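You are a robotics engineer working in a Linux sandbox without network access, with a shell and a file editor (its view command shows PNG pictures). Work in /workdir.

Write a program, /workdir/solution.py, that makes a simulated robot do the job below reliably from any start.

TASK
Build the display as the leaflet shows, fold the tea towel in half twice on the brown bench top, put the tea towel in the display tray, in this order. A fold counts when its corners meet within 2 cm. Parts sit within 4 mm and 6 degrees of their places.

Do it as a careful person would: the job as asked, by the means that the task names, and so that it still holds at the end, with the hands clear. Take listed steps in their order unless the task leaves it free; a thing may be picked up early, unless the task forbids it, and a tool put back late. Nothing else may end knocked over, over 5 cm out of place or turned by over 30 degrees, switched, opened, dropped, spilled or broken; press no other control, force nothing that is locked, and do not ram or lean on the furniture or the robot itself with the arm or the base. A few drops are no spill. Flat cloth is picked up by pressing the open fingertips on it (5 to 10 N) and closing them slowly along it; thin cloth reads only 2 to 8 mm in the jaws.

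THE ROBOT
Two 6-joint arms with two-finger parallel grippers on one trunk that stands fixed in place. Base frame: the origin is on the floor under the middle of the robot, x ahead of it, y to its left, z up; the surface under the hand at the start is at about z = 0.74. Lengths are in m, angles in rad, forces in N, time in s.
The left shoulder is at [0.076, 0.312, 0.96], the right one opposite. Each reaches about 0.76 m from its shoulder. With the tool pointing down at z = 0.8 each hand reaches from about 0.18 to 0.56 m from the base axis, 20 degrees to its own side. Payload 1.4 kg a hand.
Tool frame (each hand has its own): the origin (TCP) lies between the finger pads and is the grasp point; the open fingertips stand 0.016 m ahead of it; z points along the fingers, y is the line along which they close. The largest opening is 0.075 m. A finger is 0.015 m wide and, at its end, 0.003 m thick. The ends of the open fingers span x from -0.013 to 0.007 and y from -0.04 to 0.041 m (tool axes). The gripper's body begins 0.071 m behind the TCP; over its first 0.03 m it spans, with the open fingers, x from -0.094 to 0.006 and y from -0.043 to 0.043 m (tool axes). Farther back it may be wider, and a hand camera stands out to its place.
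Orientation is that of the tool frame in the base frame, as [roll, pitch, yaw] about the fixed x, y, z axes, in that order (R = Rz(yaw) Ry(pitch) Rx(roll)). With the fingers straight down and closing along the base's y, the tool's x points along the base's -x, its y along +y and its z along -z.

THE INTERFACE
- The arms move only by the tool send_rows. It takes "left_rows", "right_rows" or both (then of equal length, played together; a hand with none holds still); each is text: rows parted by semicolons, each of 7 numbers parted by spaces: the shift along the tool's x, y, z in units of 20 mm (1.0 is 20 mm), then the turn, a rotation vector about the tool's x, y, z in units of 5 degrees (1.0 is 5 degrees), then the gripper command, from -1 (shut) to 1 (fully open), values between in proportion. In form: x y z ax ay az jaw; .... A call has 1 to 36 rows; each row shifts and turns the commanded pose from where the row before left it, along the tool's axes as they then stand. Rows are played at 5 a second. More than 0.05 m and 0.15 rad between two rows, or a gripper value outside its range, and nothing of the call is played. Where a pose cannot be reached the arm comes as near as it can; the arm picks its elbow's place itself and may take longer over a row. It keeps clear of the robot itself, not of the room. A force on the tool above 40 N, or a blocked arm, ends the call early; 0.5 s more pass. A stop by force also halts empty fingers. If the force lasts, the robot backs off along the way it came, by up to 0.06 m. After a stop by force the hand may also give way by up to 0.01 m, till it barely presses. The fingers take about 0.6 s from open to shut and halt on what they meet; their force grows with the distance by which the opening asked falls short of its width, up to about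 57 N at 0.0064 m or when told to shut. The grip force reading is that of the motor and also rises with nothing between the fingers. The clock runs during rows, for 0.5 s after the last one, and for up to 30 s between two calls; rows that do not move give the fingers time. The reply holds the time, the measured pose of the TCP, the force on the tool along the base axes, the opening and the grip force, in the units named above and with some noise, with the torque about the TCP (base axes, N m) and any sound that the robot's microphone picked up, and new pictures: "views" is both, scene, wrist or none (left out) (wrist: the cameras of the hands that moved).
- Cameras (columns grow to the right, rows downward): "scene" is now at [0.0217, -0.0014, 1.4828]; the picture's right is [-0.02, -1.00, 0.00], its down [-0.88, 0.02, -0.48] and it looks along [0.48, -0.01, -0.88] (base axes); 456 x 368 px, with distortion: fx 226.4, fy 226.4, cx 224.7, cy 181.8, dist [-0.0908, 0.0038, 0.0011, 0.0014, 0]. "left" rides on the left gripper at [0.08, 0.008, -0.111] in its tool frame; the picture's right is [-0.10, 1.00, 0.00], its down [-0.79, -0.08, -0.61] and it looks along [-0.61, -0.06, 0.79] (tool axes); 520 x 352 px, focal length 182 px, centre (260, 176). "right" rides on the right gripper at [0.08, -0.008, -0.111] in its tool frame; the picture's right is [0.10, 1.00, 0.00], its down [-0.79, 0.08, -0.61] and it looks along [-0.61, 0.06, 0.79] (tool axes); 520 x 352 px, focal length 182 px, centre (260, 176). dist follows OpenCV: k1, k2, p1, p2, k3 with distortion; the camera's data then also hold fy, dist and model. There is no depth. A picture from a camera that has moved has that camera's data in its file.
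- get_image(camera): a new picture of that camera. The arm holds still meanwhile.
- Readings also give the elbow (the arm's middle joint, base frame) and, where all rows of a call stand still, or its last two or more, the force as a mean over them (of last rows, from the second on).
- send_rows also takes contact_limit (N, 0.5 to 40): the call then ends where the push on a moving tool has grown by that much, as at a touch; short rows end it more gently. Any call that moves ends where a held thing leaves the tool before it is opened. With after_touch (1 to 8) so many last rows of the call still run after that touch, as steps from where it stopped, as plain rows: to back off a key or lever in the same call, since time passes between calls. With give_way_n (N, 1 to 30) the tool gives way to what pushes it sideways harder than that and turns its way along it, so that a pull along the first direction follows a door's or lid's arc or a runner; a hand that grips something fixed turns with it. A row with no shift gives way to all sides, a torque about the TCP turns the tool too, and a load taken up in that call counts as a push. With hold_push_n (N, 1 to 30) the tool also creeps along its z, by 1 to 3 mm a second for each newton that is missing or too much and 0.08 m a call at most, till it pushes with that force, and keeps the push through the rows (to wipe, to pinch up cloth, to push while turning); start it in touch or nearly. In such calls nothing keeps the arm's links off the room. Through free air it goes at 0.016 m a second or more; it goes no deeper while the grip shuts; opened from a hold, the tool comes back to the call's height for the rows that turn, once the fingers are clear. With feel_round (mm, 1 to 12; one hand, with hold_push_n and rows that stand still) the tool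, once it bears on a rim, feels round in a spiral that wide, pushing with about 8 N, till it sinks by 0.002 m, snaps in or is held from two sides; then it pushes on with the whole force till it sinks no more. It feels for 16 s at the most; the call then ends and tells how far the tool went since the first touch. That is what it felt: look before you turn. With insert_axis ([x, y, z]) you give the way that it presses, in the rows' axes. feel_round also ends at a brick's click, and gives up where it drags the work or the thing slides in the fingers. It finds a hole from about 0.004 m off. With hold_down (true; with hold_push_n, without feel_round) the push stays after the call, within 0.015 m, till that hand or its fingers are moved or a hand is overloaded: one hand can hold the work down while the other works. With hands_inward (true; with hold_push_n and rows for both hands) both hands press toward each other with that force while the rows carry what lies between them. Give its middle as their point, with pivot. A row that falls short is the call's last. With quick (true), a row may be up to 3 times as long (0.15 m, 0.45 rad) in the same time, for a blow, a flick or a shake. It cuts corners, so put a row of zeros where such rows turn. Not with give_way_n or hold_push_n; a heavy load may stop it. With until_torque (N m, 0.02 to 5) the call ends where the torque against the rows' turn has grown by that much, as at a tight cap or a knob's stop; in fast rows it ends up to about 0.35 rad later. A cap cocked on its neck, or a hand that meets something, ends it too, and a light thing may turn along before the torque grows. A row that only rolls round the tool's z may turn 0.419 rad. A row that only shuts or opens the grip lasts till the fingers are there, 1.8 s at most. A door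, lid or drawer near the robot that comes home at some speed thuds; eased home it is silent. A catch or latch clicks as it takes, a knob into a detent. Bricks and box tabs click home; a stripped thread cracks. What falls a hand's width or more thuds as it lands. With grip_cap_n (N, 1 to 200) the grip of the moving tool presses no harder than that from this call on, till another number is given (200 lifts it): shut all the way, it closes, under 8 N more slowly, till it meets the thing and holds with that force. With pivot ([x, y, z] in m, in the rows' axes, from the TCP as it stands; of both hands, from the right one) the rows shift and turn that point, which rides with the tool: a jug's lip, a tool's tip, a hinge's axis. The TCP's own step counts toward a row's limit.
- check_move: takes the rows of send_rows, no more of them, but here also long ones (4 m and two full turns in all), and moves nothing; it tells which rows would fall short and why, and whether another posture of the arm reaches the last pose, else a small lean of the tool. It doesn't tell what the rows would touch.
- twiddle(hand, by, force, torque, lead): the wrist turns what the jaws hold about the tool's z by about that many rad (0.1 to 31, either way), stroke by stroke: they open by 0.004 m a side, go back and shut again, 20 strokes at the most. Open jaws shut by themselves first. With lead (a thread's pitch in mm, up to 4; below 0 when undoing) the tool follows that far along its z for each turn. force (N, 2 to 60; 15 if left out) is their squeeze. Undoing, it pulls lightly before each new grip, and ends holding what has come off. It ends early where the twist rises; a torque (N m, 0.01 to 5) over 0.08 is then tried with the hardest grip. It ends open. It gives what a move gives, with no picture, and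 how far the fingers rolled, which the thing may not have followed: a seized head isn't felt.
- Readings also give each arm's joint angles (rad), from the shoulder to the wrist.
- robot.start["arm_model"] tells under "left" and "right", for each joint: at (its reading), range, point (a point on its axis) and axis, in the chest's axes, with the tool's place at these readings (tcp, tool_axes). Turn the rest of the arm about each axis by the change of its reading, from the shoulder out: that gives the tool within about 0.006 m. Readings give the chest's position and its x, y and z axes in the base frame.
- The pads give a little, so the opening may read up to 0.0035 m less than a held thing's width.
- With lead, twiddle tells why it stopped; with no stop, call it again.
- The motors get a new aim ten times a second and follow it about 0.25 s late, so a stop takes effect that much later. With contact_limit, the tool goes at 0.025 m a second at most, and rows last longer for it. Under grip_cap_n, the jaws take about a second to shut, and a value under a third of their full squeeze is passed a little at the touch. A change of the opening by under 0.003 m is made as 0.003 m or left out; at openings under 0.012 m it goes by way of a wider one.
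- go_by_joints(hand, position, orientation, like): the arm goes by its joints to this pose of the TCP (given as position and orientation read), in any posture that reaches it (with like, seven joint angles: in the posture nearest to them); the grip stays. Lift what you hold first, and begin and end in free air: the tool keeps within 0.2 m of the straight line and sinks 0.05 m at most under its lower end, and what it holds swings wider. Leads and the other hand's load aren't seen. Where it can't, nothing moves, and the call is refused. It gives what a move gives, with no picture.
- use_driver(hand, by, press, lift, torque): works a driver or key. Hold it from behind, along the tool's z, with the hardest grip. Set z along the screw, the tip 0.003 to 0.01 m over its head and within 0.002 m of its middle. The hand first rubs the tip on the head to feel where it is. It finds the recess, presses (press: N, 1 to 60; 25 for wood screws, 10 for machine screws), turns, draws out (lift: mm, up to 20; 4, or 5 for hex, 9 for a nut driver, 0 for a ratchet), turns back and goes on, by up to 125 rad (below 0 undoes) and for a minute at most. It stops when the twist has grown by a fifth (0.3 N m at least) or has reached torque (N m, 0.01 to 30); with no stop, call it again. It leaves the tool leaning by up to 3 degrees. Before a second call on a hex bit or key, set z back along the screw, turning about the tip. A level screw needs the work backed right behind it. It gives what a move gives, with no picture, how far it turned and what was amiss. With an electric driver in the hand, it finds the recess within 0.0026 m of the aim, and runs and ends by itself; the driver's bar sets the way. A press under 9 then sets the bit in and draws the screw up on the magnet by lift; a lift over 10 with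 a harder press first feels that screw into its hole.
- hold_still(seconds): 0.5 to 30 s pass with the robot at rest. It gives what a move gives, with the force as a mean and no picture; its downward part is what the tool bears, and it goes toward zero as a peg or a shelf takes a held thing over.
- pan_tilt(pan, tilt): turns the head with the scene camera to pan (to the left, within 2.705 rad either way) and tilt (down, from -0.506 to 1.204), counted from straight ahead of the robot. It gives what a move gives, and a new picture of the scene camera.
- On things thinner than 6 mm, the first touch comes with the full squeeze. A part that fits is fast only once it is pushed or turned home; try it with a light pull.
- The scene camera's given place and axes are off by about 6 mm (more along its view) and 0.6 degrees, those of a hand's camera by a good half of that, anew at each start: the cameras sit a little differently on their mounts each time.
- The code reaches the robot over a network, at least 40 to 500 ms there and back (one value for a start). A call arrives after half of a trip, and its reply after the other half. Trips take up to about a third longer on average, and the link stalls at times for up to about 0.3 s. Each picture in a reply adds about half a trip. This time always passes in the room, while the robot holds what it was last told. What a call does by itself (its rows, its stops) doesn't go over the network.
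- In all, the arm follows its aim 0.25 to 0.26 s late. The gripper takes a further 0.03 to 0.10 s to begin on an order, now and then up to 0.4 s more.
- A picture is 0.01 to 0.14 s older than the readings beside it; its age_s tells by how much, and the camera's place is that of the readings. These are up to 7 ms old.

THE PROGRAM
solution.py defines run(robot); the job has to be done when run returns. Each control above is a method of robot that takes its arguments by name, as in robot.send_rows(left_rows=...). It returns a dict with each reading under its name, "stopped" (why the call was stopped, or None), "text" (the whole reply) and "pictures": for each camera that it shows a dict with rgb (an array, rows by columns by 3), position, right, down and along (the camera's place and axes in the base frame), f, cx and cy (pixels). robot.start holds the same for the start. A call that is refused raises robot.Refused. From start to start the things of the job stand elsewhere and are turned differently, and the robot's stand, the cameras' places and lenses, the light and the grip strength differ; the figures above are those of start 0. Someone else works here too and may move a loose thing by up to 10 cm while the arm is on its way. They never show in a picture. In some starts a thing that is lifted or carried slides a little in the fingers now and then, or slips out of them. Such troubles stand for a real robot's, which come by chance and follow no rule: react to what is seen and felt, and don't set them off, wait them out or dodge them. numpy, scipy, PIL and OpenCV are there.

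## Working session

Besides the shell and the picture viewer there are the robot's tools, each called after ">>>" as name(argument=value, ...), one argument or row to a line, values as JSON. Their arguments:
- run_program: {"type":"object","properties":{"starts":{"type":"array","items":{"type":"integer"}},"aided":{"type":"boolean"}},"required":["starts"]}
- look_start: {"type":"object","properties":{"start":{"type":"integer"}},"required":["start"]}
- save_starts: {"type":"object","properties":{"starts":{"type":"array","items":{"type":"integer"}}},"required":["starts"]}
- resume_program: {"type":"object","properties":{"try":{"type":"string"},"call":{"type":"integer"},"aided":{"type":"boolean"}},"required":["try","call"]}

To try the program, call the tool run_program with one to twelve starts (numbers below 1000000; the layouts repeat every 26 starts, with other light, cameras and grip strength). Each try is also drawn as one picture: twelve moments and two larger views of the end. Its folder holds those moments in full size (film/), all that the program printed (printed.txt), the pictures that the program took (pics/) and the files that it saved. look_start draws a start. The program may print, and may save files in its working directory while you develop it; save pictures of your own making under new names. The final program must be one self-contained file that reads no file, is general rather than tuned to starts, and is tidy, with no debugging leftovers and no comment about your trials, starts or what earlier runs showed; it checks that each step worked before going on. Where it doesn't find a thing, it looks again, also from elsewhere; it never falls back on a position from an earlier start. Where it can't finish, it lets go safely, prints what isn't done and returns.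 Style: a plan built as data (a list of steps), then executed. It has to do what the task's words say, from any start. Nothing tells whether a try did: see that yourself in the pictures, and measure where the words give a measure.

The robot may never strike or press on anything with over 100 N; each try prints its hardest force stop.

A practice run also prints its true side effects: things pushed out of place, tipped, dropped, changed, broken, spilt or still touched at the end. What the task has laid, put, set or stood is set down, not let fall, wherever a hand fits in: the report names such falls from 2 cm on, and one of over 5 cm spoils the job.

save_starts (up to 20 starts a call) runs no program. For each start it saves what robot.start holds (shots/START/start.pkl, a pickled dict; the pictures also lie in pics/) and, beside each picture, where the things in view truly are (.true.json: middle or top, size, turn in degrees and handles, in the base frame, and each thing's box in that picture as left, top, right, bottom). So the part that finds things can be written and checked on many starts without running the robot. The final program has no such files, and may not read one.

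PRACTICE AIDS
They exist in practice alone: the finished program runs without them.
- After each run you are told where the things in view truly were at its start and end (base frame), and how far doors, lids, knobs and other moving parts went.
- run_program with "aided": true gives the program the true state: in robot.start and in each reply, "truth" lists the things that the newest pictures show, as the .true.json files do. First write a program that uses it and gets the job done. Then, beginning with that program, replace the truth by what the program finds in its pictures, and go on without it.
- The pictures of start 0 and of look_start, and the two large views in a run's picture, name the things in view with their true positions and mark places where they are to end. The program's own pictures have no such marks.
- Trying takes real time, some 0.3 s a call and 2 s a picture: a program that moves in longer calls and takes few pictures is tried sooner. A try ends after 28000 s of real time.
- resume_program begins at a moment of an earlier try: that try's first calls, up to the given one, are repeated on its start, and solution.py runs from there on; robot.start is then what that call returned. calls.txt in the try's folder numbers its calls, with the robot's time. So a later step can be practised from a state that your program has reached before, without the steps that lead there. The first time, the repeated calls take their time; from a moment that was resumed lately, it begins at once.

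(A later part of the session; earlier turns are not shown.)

```bash
cd /workdir && sed -n 1,420p src/o_towel.py
```

```text
TIPS = np.array([0, 0, 0.017])
PAR = dict(opening=0.052, force=8.0, lean=0.6, sweep=0.125, inset=0.014, off=0.01, drag=5.0, pull=0.002, carry=0.048, loose=0.005, spine=0.02,
           force2=11.0, opening2=0.052, pace=0.006, clear=0.04, swing=0.6, leans=((0.6, 0.6), (0.3, 0.6)), leans2=((0.85, 1.1), (0.6, 0.85), (0.6, 0.6), (0.3, 0.6)), round=0, pull2=0.002, tilt=0.45,
           stack=0.001, roll=0.15, force3=10.0, stroke=0.03, light=3.0, release=0.024, head=0.018, pull3=0.007,
           skew=-0.01, skew2=0.038, shift=0.0015, shift2=0.0, hand=1, gain=0.8, lift=0.062, gap=0.03)
TILTS = (0, -0.2, 0.15, -0.4, 0.3, 0.45, 0.58, 0.68, 0.75)


def touch_pose(along, heading, tilt):
    """A tool pose with the fingertips on the y axis of a frame on the bench."""
    return pose([0, along, 0.001 + 0.005 * abs(np.sin(tilt))], tool_axes(heading, tilt)) @ pose(-TIPS)


def footprint(T, size, height=0.01):
    return [(box(*size, 0, height), T)]


def strip_shifts(before, after, closed):
    """How far along x the cloth has moved between two strips, outside either finger, as the jaws closed so far."""
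    inward, shifts = np.arange(-8, closed / 0.0005 + 1, dtype=int), []
    for span, steps in ((np.arange(70, 145), inward), (np.arange(256, 331), -inward)):
        misses = [np.nanvar(after[:, span] - before[:, span - k]) for k in steps]
        shifts.append(steps[np.nanargmin(misses)] * 0.0005)
    return np.array(shifts)


class Lay:
    """Lifting the towel along a line and laying it down behind that. The line's frame has its y along it and its x
    toward the robot; `head` is how much cloth lies on that side of the shut jaws once it is laid, `tail` how much
    on the other. For each end of the line, `insets` tells how far inside the towel the fingertips stand, and
    `tilts` how they are best tilted."""

    def __init__(self, towel, turn, goal):
        self.turn, self.goal = turn, goal
        self.across, self.width = np.abs(turn[:2, :2] @ towel.size)
        self.crease = towel.T @ pose(R=turn)

    @property
    def ends(self):
        return {end: (self.width / 2 - inset - 0.004, self.tilts[end]) for end, inset in self.insets.items()}

    @property
    def result(self):
        return Outline(self.goal @ pose([self.head - self.depth / 2, 0, 0], rz(-np.pi / 2)), (self.width, self.depth))

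    def hands(self, touches, width):
        return {side: self.hand(self.crease, G, width) for side, G in touches.items()}

    def legs(self):
        stops = [(self.crease, 0.008), (shifted(self.crease, UP * 0.03), 0.014),
                 (self.crease @ pose(UP * self.lift, ry(self.landing[0][2])), 0.02),
                 *((self.goal @ pose([x, 0, z], ry(lean)), 0.012) for x, z, lean in self.landing),
                 (self.goal @ pose([0, 0, 0.004 + 0.02 * abs(self.lean)], ry(self.lean)), 0)]
        return [line(A, B, stride, 0.08) for (A, stride), (B, _) in zip(stops, stops[1:])]

    def frames(self):
        return [self.crease] + [S for leg in self.legs() for S in leg[::-3][::-1]]


class Fold(Lay):
    """Lifting the towel along its middle. Once it is doubled, its lower ply is caught by the margin that shows at
    the loose side."""

    def __init__(self, towel, goal, lean, swing, sweep, doubled):
        super().__init__(towel, min((rz(0), rz(np.pi)), key=lambda turn: (towel.T[:3, :3] @ turn)[0, 0]), goal)
        self.loose = PAR["hand"] * doubled
        self.insets = {end: {0: PAR["inset"], 1: PAR["loose"], -1: PAR["spine"]}[end * self.loose] for end in (1, -1)}
        self.tilts = {end: PAR["tilt"] * (end == self.loose) for end in (1, -1)}
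        self.opening, self.pull = [PAR[key + "2" * doubled] for key in ("opening", "pull")]
        self.force = (PAR["force2" if doubled else "force"], PAR["force"])
        self.depth, self.head, self.tail = self.across / 2, 0.0, (self.across - self.opening) / 2
        self.lean, self.sweep, self.lift, self.release = lean, sweep, self.tail + PAR["clear"], 0.024
        self.heading, self.toes, self.wide = np.pi / 2, np.array([-0.5, 0.5]) * self.opening, OPENING
        self.gain, self.skew, self.shift = 0.0, PAR["skew" + "2" * doubled], PAR["shift" + "2" * doubled]
        self.landing = [(-self.tail - sweep, self.lift, swing), (-self.tail - sweep, self.tail + 0.018, swing),
                        (0.025 - self.tail, self.tail - 0.015, swing), (-0.03, 0.05, swing)]

    def hand(self, S, G, width):
        """The pose of a hand that holds at G, with the line at S. Only the hand at the loose side leans far."""
        return S @ pose(R=ry(min(0, PAR["swing"] + np.arcsin(S[2, 0])) * (G[1, 3] * self.loose < 0))) @ G

    @property
    def ground(self):
        """The part of the bench that the cloth passes over as it is laid."""
        return footprint(self.goal @ pose([-(self.depth + self.sweep - 0.04) / 2, 0, 0]), (self.depth + self.sweep - 0.02, self.width), 0.15)

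    def mark(self, world, view, y):
        """How far along x the towel's middle line, along which a stripe has its edge, lies from the crease at y."""
        seen = world.stripe(view, self.crease @ pose([0, y, 0]))
        stripe = world.stripes[0] * self.turn[0, 0] * STRIPE / 2
        return None if seen is None else (seen - stripe + CHECK / 2) % CHECK - CHECK / 2 - self.skew * y - self.shift


class Stow(Lay):
    """Lifting both ends of the folded towel's last crease just over the tray's far wall, and drawing it in."""

    def __init__(self, towel, tray, lean):
        self.opening, self.force, self.pull, self.loose = PAR["carry"], PAR["force3"], PAR["pull3"], 0
        self.depth, self.head, self.heading, self.toes, self.wide = towel.size[1], PAR["head"], np.pi, np.zeros(1), self.opening
        x = self.depth / 2 - self.head - 0.004
        super().__init__(towel, rz(np.pi / 2 + np.pi * PAR['round']), tray @ pose([x, -0.015, 0.005]))
        self.crease = self.crease @ pose([self.depth / 2 - self.head, 0, 0])
        self.insets, self.tilts = dict.fromkeys((1, -1), self.opening - PAR["off"]), dict.fromkeys((1, -1), 0.0)
        self.lean, self.lift, self.release, self.gain = lean, PAR["lift"], PAR["release"], PAR["gain"]
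        self.landing = [(-0.12 - x, self.lift - 0.005, 0.3 * lean), (-0.08 - x, self.lift - 0.005, 0.4 * lean), (-0.02, 0.022, lean)]

    def hand(self, S, G, width):
        """The inner finger holds the plies down while the outer one pushes their ends up against it."""
        tips, end = apply(G, TIPS), np.sign(G[1, 3])
        roll = np.arcsin(PAR["stack"] / max(width, PAR["stack"] / np.sin(PAR["roll"])))
        return S @ pose(tips, rx(-end * roll)) @ pose(Y_AXIS * end * width / 2 - tips) @ G

    def mark(self, world, view, y):
        """How far along x the towel's side lies from where it was thought to be at y."""
        edge = world.cloth_edge(view, self.crease @ pose([0, y, 0.002], rz(-np.pi / 2)), 0.03, self.head)
        return None if len(edge) < 5 else np.median(apply(inv(self.crease), edge)[:, 0]) - self.head


class Folder(Builder):
    """Folds the towel by lifting it along its middle and laying it down to one side."""

    folds, cloth_held = 0, False

    def view_towel(self):
        for side in SIDE:
            self.park(side)
        view = self.world.picture("scene")
        if not self.world.find_towel(view):
            raise Trouble("the towel is not to be seen")
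        if not self.folds:
            self.world.read_stripes(view)

    def touches(self, frames, ends, headings, width, hand=lambda S, G, width: S @ G):
        """How both hands best follow these frames: their poses there. `ends` gives, for each end of y, how far out
        the fingertips go and the best tilt; `width` is the jaws' at the start and at the end."""
        way, choices, widths = np.sign(frames[0][1, 1] + frames[-1][1, 1]), [], [width] * 3 + [width / 3] * len(frames)
        tall = [s for thing in self.world.things if thing is not self.world.tray for s in thing.solids] + BEAM
        for side, s in SIDE.items():
            arm, rated, (out, best) = self.arm[side], [], ends[-s * way]
            for G, tilt in [(touch_pose(-s * way * out, s * way * heading, tilt), tilt) for heading in headings for tilt in TILTS
                            if not best or abs(tilt - best) < 0.16]:
                first, last = hand(frames[0], G, width), hand(frames[-1], G, width / 2)
                poses = [shifted(first, UP * 0.05), drawn_back(last, 0.05), first] + [hand(S, G, 0.0) for S in frames]
                if all(clearance(hand_solids(side, T, 0.0), BEAM, 0.012) >= 0.012 * self.care for T in poses[:-7:-1]) and all(
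                        arm.ease(T) > 0.08 * self.care for T in poses):
                    rated.append((min(0.3, *map(arm.ease, poses)) - (0.4 + 2 * best) * abs(tilt - best), G, poses))
            if not rated:
                return None
            choices.append(rated)

        @cache
        def clear(k, j):
            side, poses = list(SIDE)[k], choices[k][j][2]
            return all(self.fits(side, T, tall, 0.012, 0, width=w)
                       and self.fits(side, T, self.world.tray.solids + BENCH, 0.003, 0, width=width / 3) for T, w in zip(poses, widths))

        for (i, left), (j, right) in sorted(product(*map(enumerate, choices)), key=lambda pair: -pair[0][1][0] - pair[1][1][0]):
            arms = ([arm.solids(arm.solve(T), w) for arm, T in zip(self.arm.values(), pair)] for *pair, w in zip(left[2], right[2], widths))
            if all(clearance(*pair) > 0.012 + 0.008 * self.care for pair in arms) and clear(0, i) and clear(1, j):
                return {"left": left[1], "right": right[1]}
        return None

    def best_of(self, options, what):
        """The first of the options, in order of cost, for which a way is found."""
        options = sorted(options, key=lambda option: option[0])
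        for self.care in (1.0, 0.4):
            for _, plan, *arguments in options:
                found = plan(*arguments)
                if found:
                    return (*arguments, found)
        raise Trouble(f"no way to {what}")

    def others(self, *left_out):
        return [s for thing in self.world.things if thing not in left_out for s in thing.solids]

    def plan_lay(self, lay):
        if not lay.head and clearance(lay.ground, self.others()) < 0.02 * self.care:
            return None
        return self.touches(lay.frames(), lay.ends, [lay.heading], lay.opening, lay.hand)

    def hover(self, poses, width):
        self.rig.set_jaws({side: width for side in poses})
        for side, T in poses.items():
            self.go(side, shifted(T, UP * 0.05))
        if self.world.towel_moved(self.world.picture("scene")):
            raise Trouble("the towel is not where it was")

    def edge_miss(self, view, lay, G, height=0.002):
        """How far along the crease the fingertips at G have to go to stand rightly inside the towel's edge."""
        end = np.sign(G[1, 3])
        frame, out = lay.crease @ pose([-lay.head, 0, height], rz(np.pi * (end < 0))), end * apply(G, FINGERTIP * (1, 0, 1))[1]
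        x, y, _ = apply(inv(frame), self.world.cloth_edge(view, frame, 0.055, out + lay.insets[end])).T
        if len(x) < 10:
            return 0.0
        return end * (np.polyval(np.polyfit(x, y, 2), (lay.toes + lay.head) * end).min() - lay.insets[end] - out)

    def aim_pinch(self, lay, touches):
        """Moves the crease onto what the hands' cameras show of the towel, and the hands to its ends."""
        views = {side: self.world.picture(side) for side in SIDE}
        ys = [apply(G, TIPS)[1] * 0.85 for G in touches.values()]
        marks = [lay.mark(self.world, views[side], y) for side, y in zip(touches, ys)]
        self.note(marks)
        if None not in marks:
            marks[np.argmax(np.abs(marks))] -= CHECK * round((marks[0] - marks[1]) / CHECK) * (1, -1)[np.argmax(np.abs(marks))]
            slope, shift = np.polyfit(ys, marks, 1)
            lay.crease = lay.crease @ pose([shift, 0, 0], rz(-slope))
        for side, G in touches.items():
            touches[side] = shifted(G, Y_AXIS * self.edge_miss(views[side], lay, G))

    def find_margin(self, lay, touches):
        """Presses the fingertips on the towel, and sets those at its loose side anew till they stand on the margin."""
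        frame, side = lay.crease, "left" if lay.loose < 0 else "right"
        for _ in range(3):
            self.bear_down({side: [frame @ G] * 3 for side, G in touches.items()}, lay.force)
            G = inv(frame) @ self.arm[side].tool
            miss = self.edge_miss(self.world.picture(side), lay, G, apply(G, FINGERTIP * (1, 0, 1))[2] - 0.001)
            self.note(miss)
            if abs(miss) < 0.0025:
                return
            self.rig.follow({side: [shifted(frame @ touches[side], UP * z) for z in (0.004, 0.012)]}, free=False)
            touches[side] = shifted(touches[side], Y_AXIS * miss)
            self.come_down({side: frame @ touches[side]})

    def come_down(self, poses):
        above = {side: shifted(T, UP * 0.015) for side, T in poses.items()}
        self.rig.follow({side: line(self.arm[side].tool, T, 0.012) for side, T in above.items()})
        self.rig.settle(above, 0.001, 3)
        self.rig.follow({side: [shifted(T, UP * z) for z in (0.01, 0.006, 0.003)] for side, T in poses.items()}, free=False)

    def bear_down(self, paths, force, ramp=True, **options):
        force = dict(zip(SIDE, np.ones(2) * force))
        return self.rig.track({side: [self.arm[side].pressing(T, apply(T, TIPS), -UP * force[side] * min(1, (k + 1) / 3 if ramp else 1))
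                                      for k, T in enumerate(poses)] for side, poses in paths.items()}, free=False, **options)

    def lift_off(self, sides=SIDE, **options):
        self.rig.follow({side: line(self.arm[side].tool, drawn_back(self.arm[side].tool, 0.06), 0.01) for side in sides},
                        free=False, **options)

    def strip(self, side, lay):
        """What a hand's camera shows of the cloth along the line of its fingertips."""
        tips = apply(inv(lay.crease) @ self.arm[side].tool, FINGERTIP * (1, 0, 1))
        T = lay.crease @ pose([*tips[:2], 0.002], rx(np.pi * (tips[1] > 0)))
        return self.world.cloth_strip(self.world.picture(side), T)

    def pinch(self, lay, touches):
        """Presses the open fingertips on the towel and shuts them step by step, keeping the hands on their way."""
        self.bear_down({side: [T] * 4 for side, T in lay.hands(touches, lay.opening).items()}, lay.force)
        ends = np.sign([G[1, 3] for G in touches.values()])

        def drift():
            return ends * [(apply(inv(lay.crease) @ arm.tool, TIPS) - apply(lay.hand(pose(), touches[side], arm.width), TIPS))[1]
                           for side, arm in self.arm.items()]

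        start, leads, rolls = drift(), np.zeros(2), np.zeros(2)
        strips = {side: self.strip(side, lay) for side in SIDE if not lay.head}
        for width in [*np.arange(lay.opening - PAR["pace"], 0.012, -PAR["pace"]), 0.0, 0.0]:
            led = {side: pose(Y_AXIS * lead, ry(roll)) @ G for (side, G), lead, roll in zip(touches.items(), leads * ends, rolls)}
            paths = {side: [T] * 2 for side, T in lay.hands(led, width).items()}
            any(self.bear_down(paths, lay.force, False, jaws=dict.fromkeys(SIDE, [jaw_for(width)])) for _ in range(3))
            if width > 0.033 and strips:
                shifts = [strip_shifts(strip, self.strip(side, lay), lay.opening - width) for side, strip in strips.items()]
                self.note(tuple(shifts))
                rolls = np.clip(10 * np.sum(shifts, 1), -0.07, 0.07)
            leads = np.clip(leads - lay.gain * (drift() - start + 0.001), -0.02, 0.01)
        self.note("shut")
        if min(arm.width for arm in self.arm.values()) < 0.001:
            self.rig.set_jaws({side: lay.opening for side in touches}, 6)
            self.lift_off(touches)
            raise Trouble("the fingers have not caught the towel")

    def lay(self, lay, touches):
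        self.hover(lay.hands(touches, lay.opening), lay.opening)
        self.lay_now = lay
        self.aim_pinch(lay, touches)
        self.come_down(lay.hands(touches, lay.opening))
        if lay.loose:
            self.find_margin(lay, touches)
        self.note("down")
        self.pinch(lay, touches)
        self.cloth_held = True
        grips = {side: shifted(G, Y_AXIS * lay.pull * np.sign(G[1, 3])) for side, G in touches.items()}
        for k, leg in enumerate(lay.legs()):
            self.rig.follow({side: [lay.hand(S, G, 0.0) for S in leg] for side, G in grips.items()}, free=False)
            self.note(k)
        widths = np.linspace(0, lay.release, 5)[[1, 2, 3, 4, 4, 4]]
        self.rig.follow({side: [lay.hand(leg[-1], G, width) for width in widths] for side, G in grips.items()},
                        jaws=dict.fromkeys(SIDE, [jaw_for(width) for width in widths]), free=False)
        self.note("open")
        self.cloth_held = False
        self.lift_off(jaws=dict.fromkeys(SIDE, np.linspace(jaw_for(lay.release), jaw_for(lay.wide), 8)))
        self.world.towel, self.folds = lay.result, self.folds + 1
        self.world.stripes = self.world.stripes @ lay.turn[:2, :2] @ rz(-np.pi / 2)[:2, :2]

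    def note(self, tag):
        pass

    def fold(self):
        """Doubles the towel across the side that points more nearly away from the robot."""
        self.view_towel()
        towel, near = self.world.towel, max(0.27, self.world.front + 0.03)
        options = [(dx + 2 * abs(dy) + 0.5 * abs(yaw) - (lean + swing) / 2 - 6 * sweep, self.plan_lay,
                    Fold(towel, pose([near + dx, dy, BENCH_Z], rz(np.pi + yaw)), lean, swing, sweep, self.folds))
                   for dx, dy, yaw, (lean, swing), sweep in product(np.arange(6 if self.folds else 3) * 0.03, (0, -0.04, 0.04, -0.08, 0.08), (0, -0.25, 0.25),
                                                           PAR["leans" + "2" * self.folds], PAR["sweep"] - np.arange(3) * 0.03)]
        self.lay(*self.best_of(options, "fold the towel"))

    def plan_turn(self, goal, spot):
        towel, across = self.world.towel, pose(R=rz(heading_of(spot) - np.pi / 2))
        outlines = [thing.corners for thing in self.world.things if thing.known and not thing.parent]
        path = slide_path(towel.T, goal, Outline(pose(), towel.size).corners, outlines, 0.015 * self.care)
        if all(T[0, 3] - abs(T[0, :2] @ spot) > self.world.front + 0.02 for T in path):
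            touches = self.touches([T @ across for T in path[:1] + path[::-4][::-1]], dict.fromkeys((1, -1), (np.hypot(*spot), 0.0)),
                                   np.radians(np.arange(0, 360, 45)), 0.0)
            return touches and (path, {side: across @ G for side, G in touches.items()})

    def turn_towel(self, spot, way=None):
        """Slides the towel round under fingertips at a spot and the opposite one, till its long side points this way
        (degrees). The end of the flat towel that bulges more goes to the near side, and so comes to lie underneath."""
        self.view_towel()
        towel, front = self.world.towel, self.world.front
        options, (a, b) = [], spot
        way = 180 * (towel.bulge(0) > towel.bulge(2)) if way is None else way
        for yaw, x, y in product((-18, 0, 18), max(0.33, front + towel.size[0] / 2 - 0.08) + np.arange(6) * 0.025,
                                 np.arange(-2, 3) * 0.04):
            goal = pose([x, y, BENCH_Z], rz(np.radians(way + yaw)))
            overhang = max(0, front - Outline(goal, towel.size).corners[:, 0].min())
            half = blend(towel.T, goal, 0.5)
            spot = max(((a, b), (-a, b)), key=lambda spot: abs(half[1, :2] @ spot))
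            options.append((2 * overhang + gap(towel.T, goal) @ np.array([0.5, 0.05]) + 0.001 * abs(yaw) + 2 * abs(y) + 4 * max(0, x - 0.43),
                            self.plan_turn, goal, spot))
        self.slide_towel(*self.best_of(options, "turn the towel")[-1])

    def slide_towel(self, path, touches):
        self.stroke({side: [T @ G for T in path] for side, G in touches.items()}, PAR["drag"])
        self.world.towel = Outline(path[-1], self.world.towel.size)

    def stroke(self, paths, force):
        """Draws the fingertips along the cloth."""
        self.hover({side: poses[0] for side, poses in paths.items()}, 0.0)
        self.come_down({side: poses[0] for side, poses in paths.items()})
        self.bear_down({side: poses[:1] * 2 + poses + poses[-1:] for side, poses in paths.items()}, force)
        self.lift_off()

    def smooth_towel(self):
        """Strokes the towel outward across the diagonal along which turning it may have raised a ridge."""
        self.view_towel()
        towel = self.world.towel
        options = [(-a, self.plan_turn, towel.T, (a, 0.09)) for a in (0.12, 0.09, 0.06)]
        touches = self.best_of(options, "smooth the towel")[-1][1]
        self.stroke({side: [towel.T @ shifted(G, unit(apply(G, TIPS) * (1, 1, 0)) * out) for out in np.linspace(0, PAR["stroke"], 7)]
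                     for side, G in touches.items()}, PAR["light"])

    def stows(self, T):
        """Ways to draw the towel into the tray at T."""
        return [(-lean, self.plan_lay, Stow(self.world.towel, T, lean)) for lean in (-0.2, -0.35, -0.5, -0.65)]

    def tray_before(self, towel):
        """The tray's pose with its far wall along the folded towel's crease, and the display at the right."""
        return towel @ pose(R=rz(np.pi / 2 + np.pi * PAR['round'])) @ pose([self.world.towel.size[1] / 2 + PAR["gap"] + 0.1175, 0.015, 0])

    def plan_tray(self, goal):
        """Whether the folded towel could be stowed from this place."""
        world = self.world
        before = world.tray.local, world.towel
        world.tray.local, world.towel = self.tray_before(goal), Outline(goal, world.towel.size)
        standing = [s for thing in (world.leaflet, world.block) for s in thing.solids]
        found = (clearance(world.tray.solids + footprint(goal, world.towel.size), standing) > 0.015 * self.care
                 and any(plan(lay) for _, plan, lay in self.stows(world.tray.T)))
        world.tray.local, world.towel = before
        return found and self.plan_turn(goal, (0.075, 0.01))

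    def push_towel_back(self):
        """Slides the folded towel away from the robot, to make room for the tray in front of it."""
        self.view_towel()
        towel = self.world.towel
        front, behind = self.world.front, 0.1175 + PAR["gap"] + towel.size[1] / 2
        options = [(abs(x - max(0.33, front + 0.11)) + abs(y) / 2, self.plan_tray, pose([x + behind, y, BENCH_Z], rz(np.pi / 2 + np.pi * PAR['round'])))
                   for x, y in product(np.arange(0.26, 0.38, 0.015), (0, -0.04, 0.04)) if x > front + 0.05]
        self.slide_towel(*self.best_of(options, "make room for the tray")[-1])

    def fetch_tray(self):
        self.view_towel()
        self.move_tray(self.tray_before(self.world.towel.T))

    def stow_towel(self):
        self.view_towel()
        self.locate(self.world.tray)
        self.lay(*self.best_of(self.stows(self.world.tray.T), "lay the towel in the tray"))

    def waiting_place(self):
        return pose([max(0.36, self.world.front + 0.18), self.world.towel.corners[:, 1].min() - 0.27, BENCH_Z], rz(-np.pi / 2))
```

```bash
cd /workdir && cat src/n_display.py
```

```text
LABEL_DEPTH, POST_DEPTH, SIGN_DEPTH, HOOP_DEPTH = 0.014, 0.022, 0.02, 0.018
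SIGN_SEAT = np.array([0, RAIL_Y, RAIL_Z - POST_DEPTH + 0.11 - SIGN_DEPTH])
HOOP_SEAT = SIGN_SEAT + UP * (0.05 - HOOP_DEPTH)
# How a part can shift in its socket. The posts rock in their holes, and with them the sign.
ROCKING = spread(0, np.array([2.5, 1, 0]))
PLAY = {LABEL: SEATED, POST: SEATED + spread(0, np.array([1.5, 1.5, 0])), HOOP: SEATED + spread(0, np.array([0, 0, 2.5])),
        SIGN: SEATED / 3 + doubt_about(UP * (SIGN_DEPTH - 0.11), np.eye(3), ROCKING, pose())}
WATCH_VIEWS = [(heading, tilt, aside) for heading in (-0.9, -0.6, -0.3, 0, 0.3, 0.6) for tilt in (1.1, 0.9, 0.7)
               for aside in (-0.5, 0, 0.5)]


# Ways into a tight socket. A part leans so that one corner dips in, slides to the socket's wall and is stood up
# against that. Each way gives that corner and where it first touches (mm along and across), then its stages: the
# lean along and across and the twist (degrees), and the force along, across and up (N).
PEG_WAY = ((0, 6), (0, -4), [(0, 20, 0, 0, 3, -2), (0, 20, 0, 0, 2, -3), (0, 0, 0, 0, 1.2, -3.5)])
WAYS = {
    POST: PEG_WAY,
    HOOP: PEG_WAY,
    SIGN: ((0, 6), (0, 4), [(0, 20, 0, 0, -2.5, -2), (0, 20, 0, 1.5, -1.2, -2), (0, 20, 0, -1.5, -1.2, -2),
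                            (0, 0, 0, 0, -1, -4)]),
    LABEL: ((35, 6), (-4, -4), [(7, 20, 3, 3, 2.5, -2), (7, 20, 3, 3, 0.6, -2), (0, 20, 3, 1.5, 0.3, -2.5),
                                (0, 20, 0, 0, 2, -2), (0, 0, 0, 0, 1.2, -4)]),
}


class Socket:
    """The place of a part: its pose on the thing that takes it, and how deep it goes in there."""

    def __init__(self, host, point, depth):
        self.host, self.local, self.depth = host, pose(np.array(point) - UP * depth), depth
        self.misses = 0

    @property
    def T(self):
        return self.host.T @ self.local


class Entry:
    """One way of a part into its socket: its turn there, and the directions along and across."""

    def __init__(self, socket, shape, turn, along, across):
        self.socket, self.turn, self.axes = socket, pose(R=rz(turn)), np.array([along, across, UP])
        corner, start, stages = WAYS[shape]
        self.corner, self.start = np.array(corner) @ self.axes[:2] / 1000, np.array([*start, 0.0])
        self.leans, self.forces = np.hsplit(np.array(stages, float), 2)

    @property
    def seat(self):
        return self.socket.T @ self.turn

    def pose(self, lean, at):
        """The part's pose at this lean, with its corner so many mm from the socket's mouth."""
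        place = self.corner + UP * self.socket.depth + at @ self.axes / 1000
        R = rot(np.cross(*self.axes[:2]) * np.radians(lean[2])) @ rot(np.cross(UP, np.radians(lean) @ self.axes))
        return self.socket.T @ pose(place, R) @ pose(-self.corner) @ self.turn

    def over(self, height):
        return self.pose(self.leans[0], self.start + UP * height)

    def holds(self, T):
        """Whether a part at T sits in the socket."""
        off = inv(self.seat) @ T
        return np.hypot(*off[:2, 3]) < 0.009 and off[2, 3] < 0.004 and off[2, 2] > np.cos(0.14)

    def reached(self, T):
        """Where the corner is, with the part at T."""
        place = apply(inv(self.socket.T) @ T @ inv(self.turn), self.corner)
        return self.axes @ (place - self.corner - UP * self.socket.depth) * 1000


class Builder(Handler):
    """Moves the tray and fits the parts of the display."""

    def tray_path(self, goal):
        """Poses that slide the tray toward a goal, swerving round the towel and the leaflet."""
        world = self.world
        outlines = [world.towel.corners] + [world.leaflet.corners] * world.leaflet.known
        return slide_path(on_bench(world.tray.T), goal, TRAY.corners, outlines, 0.02)

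    def move_tray(self, goal):
        tray, arm = self.world.tray, self.arm["right"]
        for attempt in range(5):
            self.locate(tray)
            path = self.tray_path(goal)
            distance, angle = gap(tray.T, path[-1])
            if distance + 0.2 * angle < 0.02 + 0.008 * attempt:
                return
            for count in (len(path), len(path) * 2 // 3, len(path) // 3):
                poses = [tray.T] + path[:count][::-3]
                rated = [(min(min(arm.ease(T @ g.T) for T in poses), 0.3) - 0.3 * g.cost, g) for g in TRAY_GRASPS]
                grasp = next((g for ease, g in sorted(rated, key=lambda entry: -entry[0])
                              if ease > 0.03 and self.can_hold("right", tray, g, tray.T, 0.008)), None)
                if grasp:
                    self.drag_tray(grasp, goal, count / len(path))
                    break
        raise Trouble("the tray does not get to its place")

    def drag_tray(self, grasp, goal, share):
        tray, arm = self.world.tray, self.arm["right"]
        self.come_to("right", tray, grasp)
        self.rig.set_jaws({"right": 0.0}, rows=5)
        path, G = self.tray_path(goal), inv(on_bench(tray.T)) @ arm.tool
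        if arm.width > 0.002:
            path = path[:round(len(path) * share)]
            aims = [T @ G for T in path]
            for _ in range(2):
                self.rig.follow({"right": aims}, free=False)
                tray.put(None, on_bench(arm.tool @ inv(G)), STANDING, STANDING)
                if not self.look("right", [tray]) or gap(tray.T, path[-1])[0] > 0.04 or self.rig.stopped:
                    break
                aims, G = line(aims[-1], path[-1] @ inv(on_bench(tray.T)) @ aims[-1], 0.008, 0.03), inv(on_bench(tray.T)) @ arm.tool
            self.rig.move("right", arm.tool, free=False)
        self.let_go("right", grasp.opening, 0.07)
        self.look("right", [tray])

    def building_place(self):
        towel = self.world.towel.corners
        return pose([max(0.36, towel[:, 0].min() + 0.09), towel[:, 1].min() - 0.06 - RAIL_Y, BENCH_Z])

    def entries(self, part, grasp, socket):
        """The entries by which the right hand can bring a part into its socket with this grasp, the best first."""
        arm, count = self.arm["right"], 24 if part.shape is POST else 2
        obstacles = self.obstacles("right", [part], other_arm=False)

        def awkward(turn):
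            T = socket.T @ pose(R=rz(turn)) @ grasp.T
            return -arm.comfort(T) - 0.25 * T[1, 2]

        for turn in sorted(np.arange(count) * 2 * np.pi / count, key=awkward)[:8]:
            if not self.can_hold("right", part, grasp, socket.T @ pose(R=rz(turn)), 0.003, True):
                continue
            if part.shape in (POST, HOOP):
                closing = unit(rz(turn) @ grasp.T[:3, 1] * (1, 1, 0))
                ways = [(np.cross(closing, UP), s * closing) for s in (1, -1)]
            else:
                ways = [(a * X_AXIS, b * Y_AXIS) for a in (1, -1) for b in (1, -1)]
            entries = [Entry(socket, part.shape, turn, *axes) for axes in ways]
            for entry in sorted(entries, key=lambda e: (e.over(0) @ grasp.T)[2, 2] - arm.comfort(e.over(0) @ grasp.T)):
                tools = [entry.pose(lean, -UP * 5) @ grasp.T for lean in np.unique(entry.leans, axis=0)]
                if self.can_lift("right", entry.over(0) @ grasp.T, 0.025) and all(
                        self.fits("right", T, obstacles, 0.004, width=grasp.width, load=False) for T in tools):
                    yield entry

    def holds(self, part, T):
        """The ways in which a part can be picked up from T."""
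        sides = [side for side, s in SIDE.items() if s * T[1, 3] < 0.16 or self.care < 0.3]
        holds = [(side, g) for side in sides for g in GRASPS[part.shape]
                 if self.can_lift(side, T @ g.aim, 0.035) and self.can_hold(side, part, g, T)]
        return sorted(holds, key=lambda hold: hold[1].cost - 2 * min(0.25, self.arm[hold[0]].ease(T @ hold[1].aim)))

    def relay_places(self, part, rest):
        """Free poses between the arms at which a part can be set down and taken up again."""
        near = self.world.towel.corners[:, 0].min() + 0.02 + 0.3 * np.ptp(part.shape.corners, axis=0).max()
        others = [s for thing in self.world.things if thing is not part for s in thing.solids]
        for yaw in np.radians([0, 180, 25, -25, 155, 205, 55, -55, 125, 235, 90, 270]):
            for dx, y in ((0, 0), (0, 0.07), (0, -0.07), (0.06, 0)):
                T = pose([max(0.33, near) + dx, y, BENCH_Z + 0.001], rz(yaw)) @ rest
                if clearance(placed(part.shape.solids, T), others) >= 0.03:
                    yield T

    def put_down(self, side, part):
        """Sets a part down between the arms in any way that the hand can, the steadiest first."""
        grasp, shape = Grasp(inv(part.local), self.arm[side].width), part.shape
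        rests = [FLAT[0] @ rz(k * np.pi / 6) for k in range(12)] if shape is POST else [np.eye(3)] * (shape is not HOOP) + [*FLAT]
        for self.care, tilt in product((1.0, 0.3), (0, 0.12, -0.12, 0.25, -0.25, 0.6, -0.6, 1.0, -1.0)):
            for R in [R @ rot(axis * tilt) for R in rests for axis in (grasp.T[:3, 1], grasp.T[:3, 0])]:
                for T in self.relay_places(part, pose(-UP * (shape.corners @ R[2]).min(), R)):
                    if self.can_hold(side, part, grasp, T, leaving=True) and self.can_lift(side, T @ grasp.T, 0.04):
                        self.set_down(side, part, T)
                        return part.lose()

    def way_on(self, part, holds, socket):
        """The best of these holds for getting a part to its socket, and the move that follows it; or None."""
        fitting = cache(lambda grasp: any(self.entries(part, grasp, socket)))
        for side, grasp in holds:
            if side == "right" and (grasp.cost < 0.3 or part.shape in (POST, HOOP)) and fitting(grasp):
                return side, grasp, (self.insert, part, socket)
        if part.shape in (LABEL, SIGN):
            finals = [g for g in GRASPS[part.shape] if g.cost < 0.3 and fitting(g)]
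            places = [T for T in self.relay_places(part, pose()) if any(self.can_hold("right", part, g, T) for g in finals)]
            for side, grasp in holds:
                for T in places:
                    if self.can_hold(side, part, grasp, T, leaving=True) and self.can_lift(side, T @ grasp.T, 0.04):
                        return side, grasp, (self.set_down, side, part, T)
        pairs = [(grasp, final) for side, grasp in holds if side == "left" for final in GRASPS[part.shape]
                 if final.cost < 1.3 and np.linalg.norm((grasp.T - final.T) @ (0, 0, PAD, 1)) > 0.012]
        for margin in (0.015, 0.007):
            for grasp, final in sorted(pairs, key=lambda pair: pair[0].cost + pair[1].cost):
                if fitting(final) and self.hands_clear(grasp, final, margin * max(self.care, 0.4)):
                    T = self.meeting(part, grasp, final)
                    if T is not None:
                        return "left", grasp, (self.hand_over, part, final, T)
        return None

    def fit(self, part, socket):
        """Brings a part from wherever it is into its socket."""
        for _ in range(14):
            side = self.holder(part)
            if not side:
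                self.locate(part)
                if part.parent is socket.host:
                    return
            for self.care in (1.0, 0.5, 0.15):
                holds = [(side, Grasp(inv(part.local), self.arm[side].width))] if side else self.holds(part, part.T)
                way = self.way_on(part, holds, socket)
                if way:
                    break
            else:
                if side:
                    self.put_down(side, part)
                raise Trouble(f"no way to get the {part.name} to its place")
            if side:
                way[2][0](*way[2][1:])
            else:
                self.pick(way[0], part, way[1])
        raise Trouble(f"the {part.name} does not get to its place")

    def watch_poses(self, part, entry):
        """Two poses from which the left camera sees a part over its socket from different sides, the better one last."""
        left, right = self.arm["left"], self.arm["right"]
        tool, mouth = entry.seat @ inv(part.local), entry.seat[:3, 3] + UP * entry.socket.depth
        busy = [s for P in (shifted(tool, UP * 0.03), tool, drawn_back(tool, 0.04))
                for s in right.solids(right.need(P), right.width + LOOSE)]
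        fixed = right.solids(right.q, right.width) + [s for thing in self.world.things if thing is not part for s in thing.solids]
        edges = apply(part.T, part.shape.edges[:, :3])
        marks, rated = edges[edges[:, 2] < part.middle[2]], []
        obstacles, outward = self.obstacles("left") + busy, heading_of(mouth - arm_base("left"))
        for heading, tilt, aside in WATCH_VIEWS:
            poses = (viewpoint(mouth, distance, outward + heading, tilt, aside) for distance in np.arange(0.19, 0.44, 0.04))
            P = next((P for P in poses if self.fits("left", P, obstacles, 0.03)), None)
            if P is None:
                continue
            eye = (P @ left.camera.local)[:3, 3]
            screens = [(s, Q, 0.002) for s, Q in fixed + fingers(P, OPENING)]
            sight = unit(mouth - eye)
            rated.append((0.3 * abs(sight @ right.tool[:3, 1]) + 0.8 * min(-sight[2], 0.45) - 0.1 * abs(aside)
                          - hidden(eye, marks, screens).mean() - 2 * np.linalg.norm(eye - mouth), sight, P))
        if not rated:
            raise Trouble(f"the left camera gets no view of the {part.name}'s place")
        best = max(rated, key=lambda view: view[0])
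        other = max(rated, key=lambda view: view[0] + np.linalg.norm(np.cross(view[1], best[1])))
        return [other[2], best[2]][other is best:]

    def insert(self, part, socket):
        arm, world = self.arm["right"], self.world
        entries = list(islice(self.entries(part, Grasp(inv(part.local), arm.width), socket), 1 + socket.misses % 4))
        entry = entries[socket.misses % 4 % len(entries)]
        display = [thing for thing in world.things if world.tray in (thing, thing.parent)]
        self.confirm("scene", world.tray)
        self.make_way("left", socket.T[:3, 3])
        self.open_hand("left")
        self.carry_to("right", part, entry.over(15))
        seen = self.look("right", display)
        for P in self.watch_poses(part, entry):
            self.go("left", P)
            seen += self.look("left", display + [part])
        seen += self.look("right", display + [part])
        self.check_width("right", part)
        if socket.host not in seen:
            raise Trouble(f"the {socket.host.name} is not where it was")
        home = self.slide_in(part, entry)
        if home and part.shape in (SIGN, HOOP):
            self.rig.move("right", shifted(entry.seat, (part.T - entry.seat)[:3, 3] * UP) @ inv(part.local), 0.003, 0.02, free=False)
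            world.belief.forget(world.sign, PLAY[SIGN], 1.0)
        elif home:
            world.tray.local = shifted(world.tray.T, (part.T - entry.seat)[:3, 3] * (0.7, 0.7, 0))
            self.rig.move("right", arm.tool, free=False)
        world.belief.forget(world.tray, STANDING / 3, 1.0)
        world.belief.forget(part, part.play / 3, 1.0)
        if not (home and part in self.look_twice(display + [part]) and entry.holds(part.T)):
            socket.misses += 1
            self.rig.move("right", shifted(arm.tool, UP * (0.015 - entry.reached(part.T)[2] / 1000)), 0.003, free=False)
            return
        part.put(socket.host, entry.seat, PLAY[part.shape], PLAY[part.shape])
        self.let_go("right", arm.width + LOOSE)
        if part not in self.look_twice(display + [part]):
            raise Trouble(f"the {part.name} has not stayed in its place")

    def display_true(self):
        """Whether a close look from two sides shows the sign upright, and the hoop on it and in line with it."""
        world, seen = self.world, []
        self.locate(world.tray)
        for part in (world.sign, world.hoop):
            world.belief.forget(part, part.play, 1.0)
        for heading in (0.7, -0.7):
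            side = self.look_closely(world.sign.middle, [(0.26, heading * share, 0.55) for share in (1, 0.5, 0)])
            seen += self.look(side, [world.tray, world.sign, world.hoop])
        if world.sign not in seen:
            raise Trouble("the sign is not to be seen on its posts")
        off = inv(world.tray.T @ pose(HOOP_SEAT)) @ world.hoop.T
        self.note("%d,%d,%d" % (*apply(off, HOOP.middle)[:2] * 1000, np.degrees(off[1, 0])))
        return np.hypot(*apply(off, HOOP.middle)[:2]) < 0.0045 and abs(off[1, 0]) < 0.09

    def true_up(self, anyway=False):
        """Stands the sign upright and turns the hoop into line, by gripping the hoop just where it belongs."""
        world = self.world
        for attempt in range(3):
            if (attempt or not anyway) and self.display_true():
                return
            seat, self.care = world.tray.T @ pose(HOOP_SEAT), 1.0
            holds = [(side, g) for side, g in self.holds(world.hoop, seat) if g.cost < 0.3 and g.width < 0.01]
            if not holds:
                raise Trouble("the hoop is out of reach")
            side, grasp = holds[0]
            self.make_way(OTHER[side], seat[:3, 3])
            self.open_hand(side, 0.045)
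            self.go(side, self.stand_off(side, seat @ grasp.T, 0.07))
            self.confirm(side, world.tray)
            seat = world.tray.T @ pose(HOOP_SEAT)
            self.rig.move(side, seat @ grasp.T, 0.008)
            self.rig.settle({side: seat @ grasp.T}, 0.001, 3)
            self.rig.set_jaws({side: 0.0}, rows=10)
            self.let_go(side, 0.03)
            for part, place in ((world.sign, SIGN_SEAT), (world.hoop, HOOP_SEAT)):
                part.put(part.parent, world.tray.T @ pose(place), part.play / 4, part.play)
        raise Trouble("the display does not stand true")

    def look_twice(self, things):
        return self.look("right", things) + self.look("left", things)

    def press(self, part, entry, stops):
        """Moves the part through leans, places of its corner and forces there. Returns where the corner gets to."""
        arm, path = self.arm["right"], []
        for lean, at, force in stops:
            T = entry.pose(lean, at)
            corner = apply(T @ inv(entry.turn), entry.corner)
            path.append(arm.pressing(T @ inv(part.local), corner, entry.socket.T[:3, :3] @ (force @ entry.axes)))
        self.rig.track({"right": path}, free=False)
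        return entry.reached(part.T)

    def slide_in(self, part, entry):
        """Feels a part into its socket. Returns whether the hand has gone all the way."""
        lean, force, depth = entry.leans[0], -1.5 * UP, entry.socket.depth * 1000
        kept = np.array([part.shape is LABEL, 1, 1])
        self.rig.move("right", entry.over(6) @ inv(part.local), 0.005)
        self.rig.settle({"right": entry.over(6) @ inv(part.local)}, 0.0015, 2)
        at = self.press(part, entry, [(lean, entry.start + UP * z, force * (z < 0)) for z in (3, 0, -1)])
        for next_lean, next_force in zip(entry.leans, entry.forces):
            count = 3 + int(np.abs(next_lean - lean).max() / 2.5)
            at = self.press(part, entry, [(lean + (next_lean - lean) * k / count, at * kept,
                                           force + (next_force - force) * min(1, k / 3)) for k in range(1, count + 1)])
            lean, force = next_lean, next_force
        for _ in range(4):
            if at[2] < 1 - depth or np.hypot(*at[:2]) > 12:
                break
            before, at = at, self.press(part, entry, [(lean, at * kept - UP * z, -4 * UP) for z in (1, 2, 3)])
            if at[2] > before[2] - 1.5:
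                break
        return at[2] < 4 - depth
```

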